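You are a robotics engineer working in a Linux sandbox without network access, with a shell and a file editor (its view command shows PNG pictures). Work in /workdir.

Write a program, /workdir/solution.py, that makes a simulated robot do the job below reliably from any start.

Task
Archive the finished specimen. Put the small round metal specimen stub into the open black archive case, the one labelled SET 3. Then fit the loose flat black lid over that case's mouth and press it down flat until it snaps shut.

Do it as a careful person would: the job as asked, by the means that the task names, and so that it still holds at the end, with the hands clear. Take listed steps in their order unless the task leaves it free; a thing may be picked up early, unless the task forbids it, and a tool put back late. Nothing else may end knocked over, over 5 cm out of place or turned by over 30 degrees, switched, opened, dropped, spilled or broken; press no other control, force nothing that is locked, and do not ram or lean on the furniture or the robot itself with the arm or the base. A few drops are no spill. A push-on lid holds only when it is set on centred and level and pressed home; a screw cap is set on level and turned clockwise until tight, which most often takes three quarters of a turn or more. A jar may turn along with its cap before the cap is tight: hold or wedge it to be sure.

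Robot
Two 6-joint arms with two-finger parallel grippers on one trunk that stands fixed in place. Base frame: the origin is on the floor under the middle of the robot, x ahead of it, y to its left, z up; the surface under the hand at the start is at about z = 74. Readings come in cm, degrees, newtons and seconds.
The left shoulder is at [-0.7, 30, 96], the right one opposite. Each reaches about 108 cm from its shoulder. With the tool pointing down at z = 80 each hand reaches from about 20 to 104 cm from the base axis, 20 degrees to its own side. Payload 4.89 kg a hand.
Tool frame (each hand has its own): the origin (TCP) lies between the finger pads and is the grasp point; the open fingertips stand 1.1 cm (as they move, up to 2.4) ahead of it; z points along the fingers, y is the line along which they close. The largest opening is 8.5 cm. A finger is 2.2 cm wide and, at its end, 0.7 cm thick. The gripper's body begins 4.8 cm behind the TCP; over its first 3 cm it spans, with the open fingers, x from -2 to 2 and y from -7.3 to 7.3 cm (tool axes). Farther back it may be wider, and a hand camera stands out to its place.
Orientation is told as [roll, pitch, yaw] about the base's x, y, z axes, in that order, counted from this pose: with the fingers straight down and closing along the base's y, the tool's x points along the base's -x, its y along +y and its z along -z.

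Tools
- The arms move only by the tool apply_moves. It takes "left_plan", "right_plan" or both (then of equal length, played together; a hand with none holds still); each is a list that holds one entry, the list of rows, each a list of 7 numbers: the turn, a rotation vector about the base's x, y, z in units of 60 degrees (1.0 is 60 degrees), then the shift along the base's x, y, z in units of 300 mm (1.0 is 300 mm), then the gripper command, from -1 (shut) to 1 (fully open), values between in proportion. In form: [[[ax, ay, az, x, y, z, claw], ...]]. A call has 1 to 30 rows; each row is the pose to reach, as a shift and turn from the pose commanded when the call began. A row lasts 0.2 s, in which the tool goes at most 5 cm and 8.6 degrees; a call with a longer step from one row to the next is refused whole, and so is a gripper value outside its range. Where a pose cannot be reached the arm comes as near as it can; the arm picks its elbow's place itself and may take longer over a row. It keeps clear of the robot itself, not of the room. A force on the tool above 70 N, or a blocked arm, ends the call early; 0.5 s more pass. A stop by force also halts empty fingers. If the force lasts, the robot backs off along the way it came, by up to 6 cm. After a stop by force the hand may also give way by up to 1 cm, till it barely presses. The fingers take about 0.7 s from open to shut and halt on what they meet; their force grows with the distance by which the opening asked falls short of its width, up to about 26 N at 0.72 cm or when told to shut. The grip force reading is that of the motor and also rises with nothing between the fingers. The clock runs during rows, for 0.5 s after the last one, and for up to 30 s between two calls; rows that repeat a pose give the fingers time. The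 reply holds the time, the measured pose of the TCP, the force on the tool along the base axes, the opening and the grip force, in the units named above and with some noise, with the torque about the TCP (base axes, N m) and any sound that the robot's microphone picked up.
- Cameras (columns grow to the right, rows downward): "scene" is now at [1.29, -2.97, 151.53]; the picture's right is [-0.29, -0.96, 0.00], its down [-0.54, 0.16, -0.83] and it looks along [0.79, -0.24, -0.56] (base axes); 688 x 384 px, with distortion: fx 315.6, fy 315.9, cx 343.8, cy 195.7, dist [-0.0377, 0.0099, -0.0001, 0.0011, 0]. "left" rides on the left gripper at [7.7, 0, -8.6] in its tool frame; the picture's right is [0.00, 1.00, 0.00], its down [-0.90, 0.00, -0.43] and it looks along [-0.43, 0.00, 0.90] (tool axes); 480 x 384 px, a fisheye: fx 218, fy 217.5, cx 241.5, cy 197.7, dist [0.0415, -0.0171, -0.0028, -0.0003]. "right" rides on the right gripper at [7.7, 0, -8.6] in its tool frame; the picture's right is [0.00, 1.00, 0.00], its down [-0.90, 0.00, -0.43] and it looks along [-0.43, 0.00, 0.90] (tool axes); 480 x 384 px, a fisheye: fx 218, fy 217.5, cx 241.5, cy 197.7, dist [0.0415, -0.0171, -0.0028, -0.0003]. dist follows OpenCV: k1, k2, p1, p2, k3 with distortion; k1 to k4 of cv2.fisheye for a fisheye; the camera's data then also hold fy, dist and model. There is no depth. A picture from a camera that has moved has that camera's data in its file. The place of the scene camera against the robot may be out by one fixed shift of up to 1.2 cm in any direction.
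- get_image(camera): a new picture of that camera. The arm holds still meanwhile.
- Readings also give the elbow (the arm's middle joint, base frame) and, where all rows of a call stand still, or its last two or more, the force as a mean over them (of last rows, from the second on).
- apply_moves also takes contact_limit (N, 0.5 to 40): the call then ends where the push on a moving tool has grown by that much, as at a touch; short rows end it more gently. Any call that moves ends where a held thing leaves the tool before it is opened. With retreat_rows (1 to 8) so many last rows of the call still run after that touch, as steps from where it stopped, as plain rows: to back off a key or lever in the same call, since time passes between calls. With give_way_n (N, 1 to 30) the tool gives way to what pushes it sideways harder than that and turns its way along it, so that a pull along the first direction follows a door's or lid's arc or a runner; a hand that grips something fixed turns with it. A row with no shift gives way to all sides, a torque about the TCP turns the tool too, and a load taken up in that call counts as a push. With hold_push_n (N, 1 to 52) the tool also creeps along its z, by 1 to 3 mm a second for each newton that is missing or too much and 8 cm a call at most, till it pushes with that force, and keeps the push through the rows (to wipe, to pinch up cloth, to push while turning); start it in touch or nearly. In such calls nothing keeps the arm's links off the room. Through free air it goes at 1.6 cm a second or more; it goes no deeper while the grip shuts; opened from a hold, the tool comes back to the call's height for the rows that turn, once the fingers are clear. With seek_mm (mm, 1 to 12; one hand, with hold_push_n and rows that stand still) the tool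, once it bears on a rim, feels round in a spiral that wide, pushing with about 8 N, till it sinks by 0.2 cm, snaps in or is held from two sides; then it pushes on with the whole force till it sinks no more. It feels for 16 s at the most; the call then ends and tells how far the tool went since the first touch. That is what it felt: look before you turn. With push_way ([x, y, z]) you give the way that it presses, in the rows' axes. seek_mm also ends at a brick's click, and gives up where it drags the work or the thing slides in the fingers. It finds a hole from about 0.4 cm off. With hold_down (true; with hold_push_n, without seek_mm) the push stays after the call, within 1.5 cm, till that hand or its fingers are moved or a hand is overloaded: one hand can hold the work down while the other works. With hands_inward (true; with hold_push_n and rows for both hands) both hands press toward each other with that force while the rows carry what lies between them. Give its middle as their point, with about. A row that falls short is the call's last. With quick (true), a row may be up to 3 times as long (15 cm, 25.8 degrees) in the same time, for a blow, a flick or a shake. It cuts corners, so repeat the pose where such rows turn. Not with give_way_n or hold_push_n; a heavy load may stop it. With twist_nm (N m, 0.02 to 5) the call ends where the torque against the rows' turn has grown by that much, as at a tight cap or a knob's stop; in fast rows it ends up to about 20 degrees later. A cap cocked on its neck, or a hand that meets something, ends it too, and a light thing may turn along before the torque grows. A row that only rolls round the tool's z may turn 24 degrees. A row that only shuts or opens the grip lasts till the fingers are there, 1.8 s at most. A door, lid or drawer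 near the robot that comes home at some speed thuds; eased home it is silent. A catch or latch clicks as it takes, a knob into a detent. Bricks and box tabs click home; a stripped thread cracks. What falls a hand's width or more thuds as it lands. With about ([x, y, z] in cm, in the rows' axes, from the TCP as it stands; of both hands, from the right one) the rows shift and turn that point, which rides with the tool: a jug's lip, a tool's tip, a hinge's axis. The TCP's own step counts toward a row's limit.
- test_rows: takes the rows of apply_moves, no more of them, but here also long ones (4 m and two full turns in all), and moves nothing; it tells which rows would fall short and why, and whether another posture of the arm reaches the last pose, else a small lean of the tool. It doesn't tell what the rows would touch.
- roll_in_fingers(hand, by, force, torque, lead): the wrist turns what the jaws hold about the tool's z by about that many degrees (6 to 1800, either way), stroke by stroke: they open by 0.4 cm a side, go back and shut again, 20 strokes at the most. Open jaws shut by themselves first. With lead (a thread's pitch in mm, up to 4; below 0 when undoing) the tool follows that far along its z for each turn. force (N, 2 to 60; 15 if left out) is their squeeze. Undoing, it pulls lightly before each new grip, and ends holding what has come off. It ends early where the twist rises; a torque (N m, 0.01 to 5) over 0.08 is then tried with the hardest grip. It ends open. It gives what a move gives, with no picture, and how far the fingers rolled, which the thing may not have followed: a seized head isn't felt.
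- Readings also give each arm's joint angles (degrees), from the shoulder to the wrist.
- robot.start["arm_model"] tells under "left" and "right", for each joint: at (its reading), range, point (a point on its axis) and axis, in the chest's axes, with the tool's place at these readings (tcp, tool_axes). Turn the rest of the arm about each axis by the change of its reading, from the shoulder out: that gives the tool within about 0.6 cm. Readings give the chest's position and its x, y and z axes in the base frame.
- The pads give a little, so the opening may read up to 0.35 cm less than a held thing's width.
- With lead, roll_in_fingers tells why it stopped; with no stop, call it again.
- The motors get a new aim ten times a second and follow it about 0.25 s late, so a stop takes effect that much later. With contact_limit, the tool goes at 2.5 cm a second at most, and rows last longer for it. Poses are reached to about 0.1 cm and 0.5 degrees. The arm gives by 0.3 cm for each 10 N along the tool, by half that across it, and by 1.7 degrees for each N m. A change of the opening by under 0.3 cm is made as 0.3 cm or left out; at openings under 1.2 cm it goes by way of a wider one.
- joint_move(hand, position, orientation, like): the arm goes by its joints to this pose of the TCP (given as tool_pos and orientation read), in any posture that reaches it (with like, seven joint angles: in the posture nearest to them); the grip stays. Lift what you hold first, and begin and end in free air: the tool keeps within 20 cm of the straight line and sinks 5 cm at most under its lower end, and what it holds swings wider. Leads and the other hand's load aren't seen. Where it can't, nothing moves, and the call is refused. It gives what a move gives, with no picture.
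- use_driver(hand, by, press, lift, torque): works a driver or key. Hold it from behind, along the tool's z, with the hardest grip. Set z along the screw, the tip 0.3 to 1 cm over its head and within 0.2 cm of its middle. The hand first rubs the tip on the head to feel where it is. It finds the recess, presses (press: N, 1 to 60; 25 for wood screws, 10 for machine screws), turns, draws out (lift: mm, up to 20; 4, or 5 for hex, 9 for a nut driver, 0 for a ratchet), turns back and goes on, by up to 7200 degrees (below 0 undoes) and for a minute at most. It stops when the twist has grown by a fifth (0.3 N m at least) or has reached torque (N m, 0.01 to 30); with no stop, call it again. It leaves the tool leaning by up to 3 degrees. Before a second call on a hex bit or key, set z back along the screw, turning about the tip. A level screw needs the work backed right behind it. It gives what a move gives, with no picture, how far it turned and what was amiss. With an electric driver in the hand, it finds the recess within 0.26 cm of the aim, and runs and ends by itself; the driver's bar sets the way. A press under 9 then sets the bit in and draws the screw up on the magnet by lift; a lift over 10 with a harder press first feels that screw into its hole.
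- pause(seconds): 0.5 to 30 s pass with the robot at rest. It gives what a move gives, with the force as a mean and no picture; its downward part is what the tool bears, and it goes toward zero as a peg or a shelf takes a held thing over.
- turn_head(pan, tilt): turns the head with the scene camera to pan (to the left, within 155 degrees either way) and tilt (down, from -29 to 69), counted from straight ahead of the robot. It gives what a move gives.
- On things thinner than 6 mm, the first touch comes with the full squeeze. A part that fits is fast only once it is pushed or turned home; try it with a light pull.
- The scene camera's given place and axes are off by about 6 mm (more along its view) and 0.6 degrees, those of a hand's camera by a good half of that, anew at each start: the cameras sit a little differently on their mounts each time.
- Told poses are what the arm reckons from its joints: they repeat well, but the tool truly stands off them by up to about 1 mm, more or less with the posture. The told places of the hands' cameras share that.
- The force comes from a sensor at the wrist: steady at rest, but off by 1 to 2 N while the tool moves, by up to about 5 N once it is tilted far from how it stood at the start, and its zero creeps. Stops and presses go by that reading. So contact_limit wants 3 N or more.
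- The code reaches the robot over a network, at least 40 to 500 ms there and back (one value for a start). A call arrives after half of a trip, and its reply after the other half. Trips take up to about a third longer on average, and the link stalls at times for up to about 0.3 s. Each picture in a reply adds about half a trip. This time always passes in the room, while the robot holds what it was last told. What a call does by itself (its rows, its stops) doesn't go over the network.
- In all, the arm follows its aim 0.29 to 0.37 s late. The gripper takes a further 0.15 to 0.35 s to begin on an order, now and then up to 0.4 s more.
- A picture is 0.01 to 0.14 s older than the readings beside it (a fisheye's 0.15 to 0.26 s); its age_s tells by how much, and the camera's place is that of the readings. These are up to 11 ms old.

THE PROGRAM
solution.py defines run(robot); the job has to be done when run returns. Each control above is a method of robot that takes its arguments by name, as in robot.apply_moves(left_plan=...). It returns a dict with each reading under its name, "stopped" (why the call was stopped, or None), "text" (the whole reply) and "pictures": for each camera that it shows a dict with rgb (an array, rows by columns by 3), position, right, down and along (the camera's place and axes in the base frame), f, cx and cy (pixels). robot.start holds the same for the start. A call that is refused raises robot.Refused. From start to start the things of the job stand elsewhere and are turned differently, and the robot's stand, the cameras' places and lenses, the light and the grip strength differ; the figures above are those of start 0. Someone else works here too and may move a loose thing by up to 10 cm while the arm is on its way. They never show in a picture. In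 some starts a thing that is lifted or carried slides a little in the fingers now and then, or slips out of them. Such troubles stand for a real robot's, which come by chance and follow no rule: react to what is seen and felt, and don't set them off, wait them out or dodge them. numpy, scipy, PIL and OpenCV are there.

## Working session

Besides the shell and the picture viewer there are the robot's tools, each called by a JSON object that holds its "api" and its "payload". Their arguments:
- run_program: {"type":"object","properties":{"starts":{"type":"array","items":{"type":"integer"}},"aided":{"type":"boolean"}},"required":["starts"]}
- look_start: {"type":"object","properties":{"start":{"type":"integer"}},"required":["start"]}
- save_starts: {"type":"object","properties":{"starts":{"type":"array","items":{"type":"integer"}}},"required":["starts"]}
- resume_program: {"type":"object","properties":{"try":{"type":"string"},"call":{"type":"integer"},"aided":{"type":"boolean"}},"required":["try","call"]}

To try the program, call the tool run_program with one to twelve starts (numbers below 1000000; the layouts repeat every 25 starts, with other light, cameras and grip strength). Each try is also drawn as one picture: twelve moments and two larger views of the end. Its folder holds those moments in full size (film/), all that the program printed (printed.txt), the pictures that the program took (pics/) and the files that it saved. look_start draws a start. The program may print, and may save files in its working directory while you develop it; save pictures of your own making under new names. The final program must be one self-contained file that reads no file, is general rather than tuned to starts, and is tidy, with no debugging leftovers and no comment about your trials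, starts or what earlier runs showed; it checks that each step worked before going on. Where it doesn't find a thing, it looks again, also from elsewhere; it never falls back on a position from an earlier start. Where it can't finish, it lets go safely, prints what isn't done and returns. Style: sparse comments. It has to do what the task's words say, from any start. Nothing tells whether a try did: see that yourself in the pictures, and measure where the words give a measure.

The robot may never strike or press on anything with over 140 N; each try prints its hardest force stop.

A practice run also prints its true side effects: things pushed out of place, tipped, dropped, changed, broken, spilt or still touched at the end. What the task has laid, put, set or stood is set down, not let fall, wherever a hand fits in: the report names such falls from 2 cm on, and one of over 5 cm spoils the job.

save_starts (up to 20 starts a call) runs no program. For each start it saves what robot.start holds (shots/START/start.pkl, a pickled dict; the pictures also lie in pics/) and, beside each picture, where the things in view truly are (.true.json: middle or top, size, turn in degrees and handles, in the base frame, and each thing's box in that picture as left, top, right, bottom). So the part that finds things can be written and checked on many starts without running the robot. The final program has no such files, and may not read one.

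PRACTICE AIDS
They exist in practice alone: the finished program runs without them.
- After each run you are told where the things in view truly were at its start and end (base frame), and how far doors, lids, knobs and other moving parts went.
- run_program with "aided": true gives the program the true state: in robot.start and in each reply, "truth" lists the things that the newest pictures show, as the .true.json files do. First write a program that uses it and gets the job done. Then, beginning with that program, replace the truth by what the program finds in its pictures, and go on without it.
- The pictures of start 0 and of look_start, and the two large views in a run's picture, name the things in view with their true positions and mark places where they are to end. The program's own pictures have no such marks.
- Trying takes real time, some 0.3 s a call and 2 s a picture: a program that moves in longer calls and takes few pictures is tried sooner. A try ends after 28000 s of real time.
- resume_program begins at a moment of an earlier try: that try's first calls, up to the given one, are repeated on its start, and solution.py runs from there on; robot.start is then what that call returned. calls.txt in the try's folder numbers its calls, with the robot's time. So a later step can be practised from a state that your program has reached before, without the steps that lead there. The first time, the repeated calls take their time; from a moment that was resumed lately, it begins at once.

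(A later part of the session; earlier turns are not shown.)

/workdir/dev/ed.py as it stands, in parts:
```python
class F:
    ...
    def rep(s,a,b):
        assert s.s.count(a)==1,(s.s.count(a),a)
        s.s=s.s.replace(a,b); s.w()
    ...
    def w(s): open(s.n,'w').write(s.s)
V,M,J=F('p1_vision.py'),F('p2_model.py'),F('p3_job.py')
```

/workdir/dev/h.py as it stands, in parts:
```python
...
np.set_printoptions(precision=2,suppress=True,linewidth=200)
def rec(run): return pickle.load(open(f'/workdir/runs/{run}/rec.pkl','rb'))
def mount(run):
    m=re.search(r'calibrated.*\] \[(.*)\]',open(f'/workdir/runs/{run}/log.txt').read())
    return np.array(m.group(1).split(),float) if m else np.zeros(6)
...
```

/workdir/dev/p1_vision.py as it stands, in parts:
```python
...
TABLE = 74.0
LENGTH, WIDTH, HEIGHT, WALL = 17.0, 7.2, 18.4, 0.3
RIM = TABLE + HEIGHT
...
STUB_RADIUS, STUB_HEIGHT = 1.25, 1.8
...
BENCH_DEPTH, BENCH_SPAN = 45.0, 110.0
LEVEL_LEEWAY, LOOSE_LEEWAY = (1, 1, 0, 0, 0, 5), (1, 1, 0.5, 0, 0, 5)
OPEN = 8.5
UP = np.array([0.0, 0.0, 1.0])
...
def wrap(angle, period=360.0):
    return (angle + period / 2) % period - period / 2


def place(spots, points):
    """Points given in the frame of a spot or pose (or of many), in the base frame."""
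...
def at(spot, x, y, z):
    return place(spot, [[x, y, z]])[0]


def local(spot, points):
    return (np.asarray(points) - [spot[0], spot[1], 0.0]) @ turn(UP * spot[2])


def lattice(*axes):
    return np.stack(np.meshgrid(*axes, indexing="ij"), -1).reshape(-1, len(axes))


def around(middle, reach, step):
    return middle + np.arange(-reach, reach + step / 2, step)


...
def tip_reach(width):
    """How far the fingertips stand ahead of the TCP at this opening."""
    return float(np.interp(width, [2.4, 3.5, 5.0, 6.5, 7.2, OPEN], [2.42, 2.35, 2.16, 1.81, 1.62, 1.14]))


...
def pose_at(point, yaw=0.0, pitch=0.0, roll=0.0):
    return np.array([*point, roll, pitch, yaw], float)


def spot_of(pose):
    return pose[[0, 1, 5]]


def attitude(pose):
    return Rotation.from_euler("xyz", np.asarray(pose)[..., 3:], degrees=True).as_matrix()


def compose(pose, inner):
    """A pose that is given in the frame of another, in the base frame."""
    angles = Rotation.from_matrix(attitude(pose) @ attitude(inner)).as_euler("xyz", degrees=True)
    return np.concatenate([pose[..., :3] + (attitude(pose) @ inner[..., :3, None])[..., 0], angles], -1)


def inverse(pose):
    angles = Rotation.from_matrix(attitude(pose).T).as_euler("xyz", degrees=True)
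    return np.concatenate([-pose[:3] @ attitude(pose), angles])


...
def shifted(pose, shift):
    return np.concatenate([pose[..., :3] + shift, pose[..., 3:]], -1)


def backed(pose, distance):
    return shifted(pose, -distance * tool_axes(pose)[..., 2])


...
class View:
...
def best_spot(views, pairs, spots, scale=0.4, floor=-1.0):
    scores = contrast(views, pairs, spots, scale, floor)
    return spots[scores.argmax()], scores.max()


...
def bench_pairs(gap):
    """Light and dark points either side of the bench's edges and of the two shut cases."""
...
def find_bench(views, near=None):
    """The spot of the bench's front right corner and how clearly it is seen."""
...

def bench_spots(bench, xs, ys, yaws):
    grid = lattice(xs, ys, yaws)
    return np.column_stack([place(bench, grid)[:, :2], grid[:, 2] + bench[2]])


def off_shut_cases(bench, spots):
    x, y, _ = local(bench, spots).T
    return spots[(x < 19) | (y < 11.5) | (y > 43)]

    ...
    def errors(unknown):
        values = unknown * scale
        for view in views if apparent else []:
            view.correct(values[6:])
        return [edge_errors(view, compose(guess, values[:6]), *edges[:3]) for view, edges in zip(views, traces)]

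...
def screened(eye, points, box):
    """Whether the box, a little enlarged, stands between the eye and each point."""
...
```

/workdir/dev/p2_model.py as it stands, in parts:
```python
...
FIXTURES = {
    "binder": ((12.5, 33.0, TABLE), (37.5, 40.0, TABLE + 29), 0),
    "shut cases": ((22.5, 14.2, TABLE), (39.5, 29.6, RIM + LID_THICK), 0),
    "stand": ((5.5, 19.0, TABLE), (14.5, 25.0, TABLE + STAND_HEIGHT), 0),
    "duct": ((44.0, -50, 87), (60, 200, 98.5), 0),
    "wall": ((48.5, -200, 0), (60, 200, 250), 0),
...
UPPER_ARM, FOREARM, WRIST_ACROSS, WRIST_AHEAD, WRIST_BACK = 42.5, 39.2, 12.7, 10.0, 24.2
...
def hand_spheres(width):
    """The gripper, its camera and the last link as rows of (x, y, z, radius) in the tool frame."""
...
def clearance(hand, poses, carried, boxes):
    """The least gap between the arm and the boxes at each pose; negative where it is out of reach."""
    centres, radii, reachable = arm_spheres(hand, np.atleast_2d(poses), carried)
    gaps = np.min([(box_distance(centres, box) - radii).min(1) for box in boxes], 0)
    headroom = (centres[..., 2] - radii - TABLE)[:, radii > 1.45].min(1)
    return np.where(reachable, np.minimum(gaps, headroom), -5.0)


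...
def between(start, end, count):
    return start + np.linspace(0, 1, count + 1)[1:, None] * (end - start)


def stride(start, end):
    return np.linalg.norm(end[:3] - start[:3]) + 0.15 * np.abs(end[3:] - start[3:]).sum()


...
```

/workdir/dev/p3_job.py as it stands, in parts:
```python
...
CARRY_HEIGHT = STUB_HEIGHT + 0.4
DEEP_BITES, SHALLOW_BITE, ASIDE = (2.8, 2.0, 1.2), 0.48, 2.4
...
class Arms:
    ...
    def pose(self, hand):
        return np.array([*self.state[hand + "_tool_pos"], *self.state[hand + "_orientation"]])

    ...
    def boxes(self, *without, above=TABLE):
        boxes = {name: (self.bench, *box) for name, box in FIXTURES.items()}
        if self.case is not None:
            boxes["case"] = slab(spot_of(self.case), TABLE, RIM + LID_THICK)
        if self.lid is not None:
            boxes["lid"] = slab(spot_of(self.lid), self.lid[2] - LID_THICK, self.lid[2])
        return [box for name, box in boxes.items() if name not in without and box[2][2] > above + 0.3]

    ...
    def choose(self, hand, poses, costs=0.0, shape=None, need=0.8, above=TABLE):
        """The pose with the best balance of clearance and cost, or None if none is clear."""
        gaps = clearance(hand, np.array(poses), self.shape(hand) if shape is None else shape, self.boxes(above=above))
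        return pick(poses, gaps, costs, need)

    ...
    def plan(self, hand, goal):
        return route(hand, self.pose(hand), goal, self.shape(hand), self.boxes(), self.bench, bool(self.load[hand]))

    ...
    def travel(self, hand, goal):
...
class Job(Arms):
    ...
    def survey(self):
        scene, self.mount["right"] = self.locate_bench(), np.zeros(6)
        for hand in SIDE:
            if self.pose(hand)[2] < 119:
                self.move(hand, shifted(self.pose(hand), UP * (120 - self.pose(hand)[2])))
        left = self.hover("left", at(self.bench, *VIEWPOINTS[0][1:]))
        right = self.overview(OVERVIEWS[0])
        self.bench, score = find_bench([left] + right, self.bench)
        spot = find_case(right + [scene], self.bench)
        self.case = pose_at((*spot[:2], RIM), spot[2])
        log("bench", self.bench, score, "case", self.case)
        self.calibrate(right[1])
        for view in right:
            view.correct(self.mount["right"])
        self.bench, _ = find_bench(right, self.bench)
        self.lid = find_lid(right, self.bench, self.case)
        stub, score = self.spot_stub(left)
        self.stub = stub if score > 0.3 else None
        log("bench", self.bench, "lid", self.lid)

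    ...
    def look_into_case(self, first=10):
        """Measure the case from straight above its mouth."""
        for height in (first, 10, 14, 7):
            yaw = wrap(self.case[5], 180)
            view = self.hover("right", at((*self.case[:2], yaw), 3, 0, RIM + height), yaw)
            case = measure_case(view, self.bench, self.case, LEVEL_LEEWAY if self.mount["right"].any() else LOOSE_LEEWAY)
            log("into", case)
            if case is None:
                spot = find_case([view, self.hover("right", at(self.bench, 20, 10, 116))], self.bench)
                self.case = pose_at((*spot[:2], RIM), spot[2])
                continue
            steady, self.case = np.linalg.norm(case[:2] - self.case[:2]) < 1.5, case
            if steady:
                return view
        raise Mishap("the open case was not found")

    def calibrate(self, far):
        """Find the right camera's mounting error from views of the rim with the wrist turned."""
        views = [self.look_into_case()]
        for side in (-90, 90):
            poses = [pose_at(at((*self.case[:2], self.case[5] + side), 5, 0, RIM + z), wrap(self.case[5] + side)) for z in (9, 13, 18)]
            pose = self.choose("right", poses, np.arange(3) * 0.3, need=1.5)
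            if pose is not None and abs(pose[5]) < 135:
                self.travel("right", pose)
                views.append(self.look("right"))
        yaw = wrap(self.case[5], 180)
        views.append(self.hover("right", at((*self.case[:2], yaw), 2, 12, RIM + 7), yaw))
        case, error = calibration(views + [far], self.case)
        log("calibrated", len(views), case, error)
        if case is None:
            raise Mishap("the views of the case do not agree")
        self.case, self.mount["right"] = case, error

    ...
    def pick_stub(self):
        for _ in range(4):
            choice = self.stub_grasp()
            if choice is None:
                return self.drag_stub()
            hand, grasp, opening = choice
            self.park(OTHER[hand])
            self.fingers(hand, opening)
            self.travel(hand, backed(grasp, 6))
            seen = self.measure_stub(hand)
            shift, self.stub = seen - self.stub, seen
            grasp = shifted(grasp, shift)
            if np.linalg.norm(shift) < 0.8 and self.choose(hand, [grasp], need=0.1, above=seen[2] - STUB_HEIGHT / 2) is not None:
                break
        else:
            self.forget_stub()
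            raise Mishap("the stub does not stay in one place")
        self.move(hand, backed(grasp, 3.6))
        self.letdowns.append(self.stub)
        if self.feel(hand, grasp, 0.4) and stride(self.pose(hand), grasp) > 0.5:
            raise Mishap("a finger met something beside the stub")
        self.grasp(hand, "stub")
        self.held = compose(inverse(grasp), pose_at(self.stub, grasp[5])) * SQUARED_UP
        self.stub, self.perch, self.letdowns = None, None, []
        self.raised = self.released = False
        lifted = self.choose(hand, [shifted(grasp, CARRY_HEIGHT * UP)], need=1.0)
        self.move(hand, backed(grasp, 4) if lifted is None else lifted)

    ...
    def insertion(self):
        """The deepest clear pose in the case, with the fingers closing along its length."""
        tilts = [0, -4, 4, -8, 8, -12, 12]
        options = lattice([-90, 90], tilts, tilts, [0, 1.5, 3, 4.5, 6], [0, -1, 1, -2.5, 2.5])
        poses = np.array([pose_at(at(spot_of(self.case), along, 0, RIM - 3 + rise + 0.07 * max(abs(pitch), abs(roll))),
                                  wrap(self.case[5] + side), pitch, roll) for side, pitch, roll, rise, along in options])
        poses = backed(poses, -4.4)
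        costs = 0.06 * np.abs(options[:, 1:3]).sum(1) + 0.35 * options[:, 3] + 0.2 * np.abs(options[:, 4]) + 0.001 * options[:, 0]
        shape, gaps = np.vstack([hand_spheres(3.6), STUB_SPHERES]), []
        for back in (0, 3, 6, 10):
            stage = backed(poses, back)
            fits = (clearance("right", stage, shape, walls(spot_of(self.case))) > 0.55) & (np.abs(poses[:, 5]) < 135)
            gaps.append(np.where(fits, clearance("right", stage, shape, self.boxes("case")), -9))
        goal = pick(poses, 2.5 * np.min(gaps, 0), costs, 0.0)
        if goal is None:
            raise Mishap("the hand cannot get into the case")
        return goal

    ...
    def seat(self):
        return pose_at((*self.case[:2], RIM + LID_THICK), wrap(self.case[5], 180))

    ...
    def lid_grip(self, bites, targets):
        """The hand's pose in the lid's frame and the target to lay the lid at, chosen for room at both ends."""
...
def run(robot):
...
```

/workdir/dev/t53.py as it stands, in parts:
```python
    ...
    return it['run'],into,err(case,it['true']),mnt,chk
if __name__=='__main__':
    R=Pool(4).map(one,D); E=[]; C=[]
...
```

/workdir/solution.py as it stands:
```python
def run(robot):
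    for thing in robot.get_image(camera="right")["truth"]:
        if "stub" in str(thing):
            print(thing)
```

```bash
cd /workdir/dev; cat ed.py; cat > final.py <<'E'
import re
s=''.join(open(f).read() for f in ('p1_vision.py','p2_model.py','p3_job.py'))
s=''.join(l for l in s.splitlines(True) if not re.match(r'\s*log\(',l))
s=s.replace('self.bench, score = find_bench([left] + right','self.bench, _ = find_bench([left] + right')
open('/workdir/solution.py','w').write(s)
E
python3 final.py; python3 -m py_compile ../solution.py; wc -l ../solution.py; python3 -m pyflakes ../solution.py 2>&1 | head; awk 'length>120{print NR": "length": "$0}' ../solution.py; grep -n '#' ../solution.py
```

```text
class F:
    def __init__(s,n): s.n=n; s.s=open(n).read()
    def rep(s,a,b):
        assert s.s.count(a)==1,(s.s.count(a),a)
        s.s=s.s.replace(a,b); s.w()
    def cut(s,a,b,new):
        i=s.s.index(a); j=s.s.index(b,i) if b else len(s.s); s.s=s.s[:i]+new+s.s[j:]; s.w()
    def w(s): open(s.n,'w').write(s.s)
V,M,J=F('p1_vision.py'),F('p2_model.py'),F('p3_job.py')
1340 ../solution.py
python3.13: No module named pyflakes
162: 127:             eye, rays = (self.eye - self.held_lid[:3]) @ attitude(self.held_lid), (points - self.eye) @ attitude(self.held_lid)
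227: 121:         near, _ = best_spot(views, bench_pairs(1.3), lattice(around(50, 24, 1.5), around(-30, 30, 1.5), around(0, 9, 3)))
256: 124:     spots = off_shut_cases(bench, bench_spots(bench, np.arange(0, BENCH_DEPTH), np.arange(-2, 32), np.arange(-90, 90, 7.5)))
332: 123:         unknown = least_squares(lambda u: np.concatenate(errors(u) + [0.02 * u]), unknown, loss="cauchy", f_scale=spread).x
336: 122:     sound = good.sum() >= 0.6 * sum(edges[3] for edges in traces) and sides[0] >= 3 and sides[1] >= (8 if open_top else 5)
368: 123:     spots = off_shut_cases(bench, bench_spots(bench, np.arange(0, BENCH_DEPTH), np.arange(0, 40), np.arange(-90, 90, 7.5)))
419: 128:     x, y, xx, yy, xy = (cv2.filter2D(np.where(seen, term, 0), -1, disc) / count for term in (dx, dy, dx * dx, dy * dy, dx * dy))
463: 125:         found.append((*np.tensordot(weights / weights.sum(), points[patch], 2)[:2], high[2] + STUB_HEIGHT / 2, scores[i, j]))
517: 129:     lift = np.arctan2(rise, out) + np.arccos(np.minimum((UPPER_ARM ** 2 + span ** 2 - FOREARM ** 2) / (2 * UPPER_ARM * span), 1))
519: 132:     covers = ((last, middle, (0.4, 0.8)), (middle, first, (-0.15, 0.15, 0.5, 0.85, 1.16)), (first, elbow, np.arange(0.1, 0.8, 0.1)))
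587: 124:         paths = [np.concatenate([between(a, b, int(stride(a, b)) + 1) for a, b in zip([start] + way, way)]) for way in ways]
726: 126:         return next((stages[0][i] for i in order[gaps[order] > need][:5] if self.plan(hand, stages[-1][i]) is not None), None)
777: 130:         self.travel(hand, self.choose(hand, poses, 0.2 * np.abs(offsets).sum(1), None if self.load[hand] else hand_spheres(OPEN)))
789: 121:     return backed(pose_at((x - max(depth - 0.3, -0.6) * np.tan(np.radians(lean)), 0, -depth), 0, lean), tip_reach(WIDTH))
797: 127:     tips = stub + np.column_stack([ahead * np.cos(np.radians(yaw)), ahead * np.sin(np.radians(yaw)), height - STUB_HEIGHT / 2])
859: 121:             case = measure_case(view, self.bench, self.case, LEVEL_LEEWAY if self.mount["right"].any() else LOOSE_LEEWAY)
873: 135:             poses = [pose_at(at((*self.case[:2], self.case[5] + side), 5, 0, RIM + z), wrap(self.case[5] + side)) for z in (9, 13, 18)]
932: 127:         for hand, opening, need, cramped in sorted(tries, key=lambda item: item[0] == "left" and y < FIXTURES["binder"][0][1]):
937: 130:             costs += 0.1 * np.maximum(-30 - options[:, 1], 0) + 4 * np.any([screened(eyes, rim, box) for box in boxes], 0).mean(1)
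957: 132:             stages = [shifted(poses, share * way + rise * UP) for share, rise in ((0, 0), (0, 0.7), (0.3, 0), (0.3, 1.5), (1, 3.5))]
1012: 129:             if np.linalg.norm(shift) < 0.8 and self.choose(hand, [grasp], need=0.1, above=seen[2] - STUB_HEIGHT / 2) is not None:
1030: 125:         goal = self.choose(hand, [shifted(compose(place, inverse(self.held)), CARRY_HEIGHT * UP) for place in places], costs)
1051: 121:                                   wrap(self.case[5] + side), pitch, roll) for side, pitch, roll, rise, along in options])
1053: 130:         costs = 0.06 * np.abs(options[:, 1:3]).sum(1) + 0.35 * options[:, 3] + 0.2 * np.abs(options[:, 4]) + 0.001 * options[:, 0]
1092: 123:         options = [(cost + 0.015 * abs(yaw - self.pose("right")[5]), *point[:2], yaw) for point, cost in zip(points, costs)
1096: 126:             stops = [compose(pose_at(point, yaw), inverse(self.held)) for point in ((x, y, TABLE + 6.5), (x, y, end[2]), end)]
1171: 134:             here = clearance("right", compose(self.lid, grips), hand_spheres(OPEN), self.boxes("lid", above=self.lid[2] - bite + 0.3))
1173: 150:                 there = clearance("right", compose(target, grips), hand_spheres(WIDTH + 0.4), self.boxes("lid", "case", above=target[2] - bite + 0.3))
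1251: 133:         grip, target = self.lid_grip(bites, [compose(self.seat(), pose_at((x, y, 0))) for x in (0, -2, -4) for y in (ASIDE, -ASIDE)])
1272: 123:         poses = [backed(compose(self.lid, pose_at((x, 0, 2), 0, pitch, roll)), tip_reach(0)) for x, pitch, roll in options]
1340: 127:     print("Done: the stub is in the case and the lid has snapped shut." if job.snapped else "Not done: the lid is not fitted.")
286:        # Where the camera sees the lid's side, the outline is that side's lower edge.
296:        # Capping at the rim's own brightness hides the stronger outer edge.
299:        # Over the black mouth the lid is the lighter side of its edge.
427:    # Squaring the gradient makes light-to-dark and dark-to-light edges count alike.
431:    # On end the stub looks round, on its side nearly square.
440:    # Soft shadows beside things can close an outline too, but have little structure.
467:# Fixtures, measured from the bench's front right corner: (low corner, high corner, margin).
601:# Hand, opening, clearance wanted, and whether awkward grasps are allowed.
604:# Leans, rolls and offsets across the pads.
611:# Low enough for a harmless fall, high enough for the fingers to pass over a fallen stub.
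614:# Shutting pads centre what they hold and square it up.
617:# Closing only as far as the full squeeze needs keeps the fingers from flinging a lid that slips.
622:# The stretch of the bench where each hand keeps clear of the other, parked one.
1085:        # A level stub that slips out stays where it lands; a tilted one rolls away.
1263:        # An overhanging lid could tip out of so shallow a grip, but leaves room for a deeper one.
```

```bash
cd /workdir/dev; cat > unused.py <<'E'
import ast,re,collections,builtins
src=open('/workdir/solution.py').read(); t=ast.parse(src)
loads=collections.Counter(n.id for n in ast.walk(t) if isinstance(n,ast.Name) and isinstance(n.ctx,ast.Load))
attrs=collections.Counter(n.attr for n in ast.walk(t) if isinstance(n,ast.Attribute) and isinstance(n.ctx,ast.Load))
for n in ast.walk(t):
    if isinstance(n,(ast.FunctionDef,ast.ClassDef)) and not loads[n.name] and not attrs[n.name]: print('unused def',n.name)
    if isinstance(n,ast.Attribute) and isinstance(n.ctx,ast.Store) and not attrs[n.attr]: print('unused attr',n.attr)
glob=set()
for n in t.body:
    if isinstance(n,ast.Assign):
        for m in ast.walk(n):
            if isinstance(m,ast.Name) and isinstance(m.ctx,ast.Store):
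                glob.add(m.id)
                if not loads[m.id]: print('unused const',m.id)
    elif isinstance(n,(ast.FunctionDef,ast.ClassDef)): glob.add(n.name)
    elif isinstance(n,(ast.Import,ast.ImportFrom)):
        for a in n.names:
            glob.add(a.asname or a.name)
            if not loads[a.asname or a.name]: print('unused import',a.name)
fs=[f for n in t.body for f in ([n] if isinstance(n,ast.FunctionDef) else n.body if isinstance(n,ast.ClassDef) else []) if isinstance(f,ast.FunctionDef)]
for f in fs:
    st={m.id for m in ast.walk(f) if isinstance(m,ast.Name) and isinstance(m.ctx,ast.Store)}|{m.arg for m in ast.walk(f) if isinstance(m,ast.arg)}|{m.name for m in ast.walk(f) if isinstance(m,(ast.FunctionDef,ast.ExceptHandler)) and m is not f and m.name}
    ld={m.id for m in ast.walk(f) if isinstance(m,ast.Name) and isinstance(m.ctx,ast.Load)}
    if st-ld-{'_','self'}: print(f.name,'unused locals',st-ld-{'_','self'})
    if ld-st-glob-set(dir(builtins)): print(f.name,'UNDEFINED',ld-st-glob-set(dir(builtins)))
    if st&glob: print(f.name,'shadows',st&glob)
E
python3 final.py; python3 unused.py
```

```text
unused def run
dropped unused locals {'thing', 'hand_pose'}
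set_down shadows {'place'}
```

```bash
cd /workdir/dev; mkdir -p bak37; cp p1_vision.py p2_model.py p3_job.py bak37/; cat > e37.py <<'E'
from ed import *
V.rep('''            eye, rays = (self.eye - self.held_lid[:3]) @ attitude(self.held_lid), (points - self.eye) @ attitude(self.held_lid)
''','''            axes = attitude(self.held_lid)
            eye, rays = (self.eye - self.held_lid[:3]) @ axes, (points - self.eye) @ axes
''')
V.rep('''        near, _ = best_spot(views, bench_pairs(1.3), lattice(around(50, 24, 1.5), around(-30, 30, 1.5), around(0, 9, 3)))
''','''        coarse = lattice(around(50, 24, 1.5), around(-30, 30, 1.5), around(0, 9, 3))
        near, _ = best_spot(views, bench_pairs(1.3), coarse)
''')
V.rep('''def bench_spots(bench, xs, ys, yaws):
    grid = lattice(xs, ys, yaws)
    return np.column_stack([place(bench, grid)[:, :2], grid[:, 2] + bench[2]])


def off_shut_cases(bench, spots):
    x, y, _ = local(bench, spots).T
''','''def free_spots(bench, first, last):
    """Spots on this stretch of the bench, without those on the shut cases."""
    grid = lattice(np.arange(0, BENCH_DEPTH), np.arange(first, last), np.arange(-90, 90, 7.5))
    spots = np.column_stack([place(bench, grid)[:, :2], grid[:, 2] + bench[2]])
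    x, y, _ = local(bench, spots).T
''')
V.rep('off_shut_cases(bench, bench_spots(bench, np.arange(0, BENCH_DEPTH), np.arange(-2, 32), np.arange(-90, 90, 7.5)))','free_spots(bench, -2, 32)')
V.rep('off_shut_cases(bench, bench_spots(bench, np.arange(0, BENCH_DEPTH), np.arange(0, 40), np.arange(-90, 90, 7.5)))','free_spots(bench, 0, 40)')
V.rep('''        unknown = least_squares(lambda u: np.concatenate(errors(u) + [0.02 * u]), unknown, loss="cauchy", f_scale=spread).x
''','''        unknown = least_squares(lambda u: np.concatenate(errors(u) + [0.02 * u]), unknown,
                                loss="cauchy", f_scale=spread).x
''')
V.rep('''    sound = good.sum() >= 0.6 * sum(edges[3] for edges in traces) and sides[0] >= 3 and sides[1] >= (8 if open_top else 5)
''','''    expected = sum(edges[3] for edges in traces)
    sound = good.sum() >= 0.6 * expected and sides[0] >= 3 and sides[1] >= (8 if open_top else 5)
''')
V.rep('''    x, y, xx, yy, xy = (cv2.filter2D(np.where(seen, term, 0), -1, disc) / count for term in (dx, dy, dx * dx, dy * dy, dx * dy))
''','''    terms = dx, dy, dx * dx, dy * dy, dx * dy
    x, y, xx, yy, xy = (cv2.filter2D(np.where(seen, term, 0), -1, disc) / count for term in terms)
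''')
V.rep('''        found.append((*np.tensordot(weights / weights.sum(), points[patch], 2)[:2], high[2] + STUB_HEIGHT / 2, scores[i, j]))
''','''        x, y, _ = np.tensordot(weights / weights.sum(), points[patch], 2)
        found.append((x, y, high[2] + STUB_HEIGHT / 2, scores[i, j]))
''')
M.rep('''    lift = np.arctan2(rise, out) + np.arccos(np.minimum((UPPER_ARM ** 2 + span ** 2 - FOREARM ** 2) / (2 * UPPER_ARM * span), 1))
''','''    bend = np.arccos(np.minimum((UPPER_ARM ** 2 + span ** 2 - FOREARM ** 2) / (2 * UPPER_ARM * span), 1))
    lift = np.arctan2(rise, out) + bend
''')
M.rep('''(-0.15, 0.15, 0.5, 0.85, 1.16)), (first,''','''(-0.15, 0.15, 0.5, 0.85, 1.16)),
              (first,''')
M.rep('''        paths = [np.concatenate([between(a, b, int(stride(a, b)) + 1) for a, b in zip([start] + way, way)]) for way in ways]
''','''        paths = [np.concatenate([between(a, b, int(stride(a, b)) + 1) for a, b in zip([start] + way, way)])
                 for way in ways]
''')
J.rep('''        return next((stages[0][i] for i in order[gaps[order] > need][:5] if self.plan(hand, stages[-1][i]) is not None), None)
''','''        best = order[gaps[order] > need][:5]
        return next((stages[0][i] for i in best if self.plan(hand, stages[-1][i]) is not None), None)
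''')
J.rep('''        self.travel(hand, self.choose(hand, poses, 0.2 * np.abs(offsets).sum(1), None if self.load[hand] else hand_spheres(OPEN)))
''','''        shape = None if self.load[hand] else hand_spheres(OPEN)
        self.travel(hand, self.choose(hand, poses, 0.2 * np.abs(offsets).sum(1), shape))
''')
J.rep('''    return backed(pose_at((x - max(depth - 0.3, -0.6) * np.tan(np.radians(lean)), 0, -depth), 0, lean), tip_reach(WIDTH))
''','''    tips = x - max(depth - 0.3, -0.6) * np.tan(np.radians(lean)), 0, -depth
    return backed(pose_at(tips, 0, lean), tip_reach(WIDTH))
''')
J.rep('''    tips = stub + np.column_stack([ahead * np.cos(np.radians(yaw)), ahead * np.sin(np.radians(yaw)), height - STUB_HEIGHT / 2])
''','''    heading = np.radians(yaw)
    tips = stub + np.column_stack([ahead * np.cos(heading), ahead * np.sin(heading), height - STUB_HEIGHT / 2])
''')
J.rep('''        for height in (first, 10, 14, 7):
''','''        leeway = LEVEL_LEEWAY if self.mount["right"].any() else LOOSE_LEEWAY
        for height in (first, 10, 14, 7):
''')
J.rep('''self.case, LEVEL_LEEWAY if self.mount["right"].any() else LOOSE_LEEWAY)''','''self.case, leeway)''')
J.rep('''        for side in (-90, 90):
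            poses = [pose_at(at((*self.case[:2], self.case[5] + side), 5, 0, RIM + z), wrap(self.case[5] + side)) for z in (9, 13, 18)]
''','''        for yaw in (self.case[5] - 90, self.case[5] + 90):
            poses = [pose_at(at((*self.case[:2], yaw), 5, 0, RIM + z), wrap(yaw)) for z in (9, 13, 18)]
''')
J.rep('''        for hand, opening, need, cramped in sorted(tries, key=lambda item: item[0] == "left" and y < FIXTURES["binder"][0][1]):
''','''        tries.sort(key=lambda item: item[0] == "left" and y < FIXTURES["binder"][0][1])
        for hand, opening, need, cramped in tries:
''')
J.rep('''            costs += 0.1 * np.maximum(-30 - options[:, 1], 0) + 4 * np.any([screened(eyes, rim, box) for box in boxes], 0).mean(1)
''','''            unseen = np.any([screened(eyes, rim, box) for box in boxes], 0).mean(1)
            costs += 0.1 * np.maximum(-30 - options[:, 1], 0) + 4 * unseen
''')
J.rep('''            stages = [shifted(poses, share * way + rise * UP) for share, rise in ((0, 0), (0, 0.7), (0.3, 0), (0.3, 1.5), (1, 3.5))]
''','''            stages = [shifted(poses, share * way + rise * UP)
                      for share, rise in ((0, 0), (0, 0.7), (0.3, 0), (0.3, 1.5), (1, 3.5))]
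''')
J.rep('''            grasp = shifted(grasp, shift)
            if np.linalg.norm(shift) < 0.8 and self.choose(hand, [grasp], need=0.1, above=seen[2] - STUB_HEIGHT / 2) is not None:
''','''            grasp = self.choose(hand, [shifted(grasp, shift)], need=0.1, above=seen[2] - STUB_HEIGHT / 2)
            if np.linalg.norm(shift) < 0.8 and grasp is not None:
''')
J.rep('''        goal = self.choose(hand, [shifted(compose(place, inverse(self.held)), CARRY_HEIGHT * UP) for place in places], costs)
''','''        poses = [shifted(compose(pose, inverse(self.held)), CARRY_HEIGHT * UP) for pose in places]
        goal = self.choose(hand, poses, costs)
''')
J.rep('''        poses = np.array([pose_at(at(spot_of(self.case), along, 0, RIM - 3 + rise + 0.07 * max(abs(pitch), abs(roll))),
                                  wrap(self.case[5] + side), pitch, roll) for side, pitch, roll, rise, along in options])
''','''        poses = np.array([pose_at(at(spot_of(self.case), along, 0, RIM - 3 + rise + 0.07 * max(abs(pitch), abs(roll))),
                                  wrap(self.case[5] + side), pitch, roll)
                          for side, pitch, roll, rise, along in options])
''')
J.rep('''        costs = 0.06 * np.abs(options[:, 1:3]).sum(1) + 0.35 * options[:, 3] + 0.2 * np.abs(options[:, 4]) + 0.001 * options[:, 0]
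''','''        costs = 0.06 * np.abs(options[:, 1:3]).sum(1) + 0.35 * options[:, 3] + 0.2 * np.abs(options[:, 4])
        costs += 0.001 * options[:, 0]
''')
J.rep('''        # A level stub that slips out stays where it lands; a tilted one rolls away.
''','''        # Should it slip out, a level stub is less likely to roll away than a tilted one.
''')
J.rep('''        options = [(cost + 0.015 * abs(yaw - self.pose("right")[5]), *point[:2], yaw) for point, cost in zip(points, costs)
                   for yaw in (top[5], top[5] / 2, 0, -top[5] / 2)]
''','''        options = [(cost + 0.015 * abs(yaw - self.pose("right")[5]), *point[:2], yaw)
                   for point, cost in zip(points, costs) for yaw in (top[5], top[5] / 2, 0, -top[5] / 2)]
''')
J.rep('''            stops = [compose(pose_at(point, yaw), inverse(self.held)) for point in ((x, y, TABLE + 6.5), (x, y, end[2]), end)]
''','''            track = (x, y, TABLE + 6.5), (x, y, end[2]), end
            stops = [compose(pose_at(point, yaw), inverse(self.held)) for point in track]
''')
J.rep('''            here = clearance("right", compose(self.lid, grips), hand_spheres(OPEN), self.boxes("lid", above=self.lid[2] - bite + 0.3))
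''','''            boxes = self.boxes("lid", above=self.lid[2] - bite + 0.3)
            here = clearance("right", compose(self.lid, grips), hand_spheres(OPEN), boxes)
''')
J.rep('''                there = clearance("right", compose(target, grips), hand_spheres(WIDTH + 0.4), self.boxes("lid", "case", above=target[2] - bite + 0.3))
''','''                boxes = self.boxes("lid", "case", above=target[2] - bite + 0.3)
                there = clearance("right", compose(target, grips), hand_spheres(WIDTH + 0.4), boxes)
''')
J.rep('''        grip, target = self.lid_grip(bites, [compose(self.seat(), pose_at((x, y, 0))) for x in (0, -2, -4) for y in (ASIDE, -ASIDE)])
''','''        targets = [compose(self.seat(), pose_at((x, y, 0))) for x in (0, -2, -4) for y in (ASIDE, -ASIDE)]
        grip, target = self.lid_grip(bites, targets)
''')
J.rep('''        poses = [backed(compose(self.lid, pose_at((x, 0, 2), 0, pitch, roll)), tip_reach(0)) for x, pitch, roll in options]
''','''        poses = [backed(compose(self.lid, pose_at((x, 0, 2), 0, pitch, roll)), tip_reach(0))
                 for x, pitch, roll in options]
''')
J.rep('''    print("Done: the stub is in the case and the lid has snapped shut." if job.snapped else "Not done: the lid is not fitted.")''',
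'''    if job.snapped:
        print("Done: the stub is in the case and the lid has snapped shut.")
    else:
        print("Not done: the lid is not fitted.")''')
E
python3 e37.py && python3 final.py && python3 unused.py; awk 'length>120{print NR": "length": "$0}' ../solution.py
cat > replay.py <<'E'
import sys,pickle,numpy as np,importlib.util,io,contextlib
from multiprocessing import Pool
def one(run):
    sp=importlib.util.spec_from_file_location('s','/workdir/solution.py'); m=importlib.util.module_from_spec(sp); sp.loader.exec_module(m)
    rec=pickle.load(open(f'/workdir/runs/{run}/rec.pkl','rb'))
    class R:
        class Refused(Exception): pass
        start=rec[0][2]; n=0; worst=0
        def __getattr__(s,name):
            def f(**kw):
                s.n+=1; nm,k,g=rec[s.n]
                assert nm==name and k.keys()==kw.keys(),(s.n,nm,name)
                for key in k:
                    if 'plan' in key: s.worst=max(s.worst,np.abs(np.array(k[key])-np.array(kw[key])).max())
                    else: assert k[key]==kw[key]
                return g
            return f
    r=R()
    try:
        with contextlib.redirect_stdout(io.StringIO()): m.run(r)
    except Exception as e: return run,'DIFF',r.n,repr(e)[:200]
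    return run,r.n==len(rec)-1,r.n,r.worst
if __name__=='__main__':
    with Pool(4) as p:
        for x in p.imap(one,sys.argv[1:]): print(*x)
E
OMP_NUM_THREADS=1 python3 replay.py $(ls ../runs | grep '^054_' | grep -v 173)
```

```text
unused def run
dropped unused locals {'hand_pose', 'thing'}
054_start151 True 94 0
054_start152 True 95 0
054_start153 True 126 0
054_start154 True 101 0
054_start156 True 98 0
054_start157 True 95 0
054_start158 True 96 0
054_start159 True 95 0
054_start160 True 95 0
054_start172 True 87 0
054_start174 True 131 0
```

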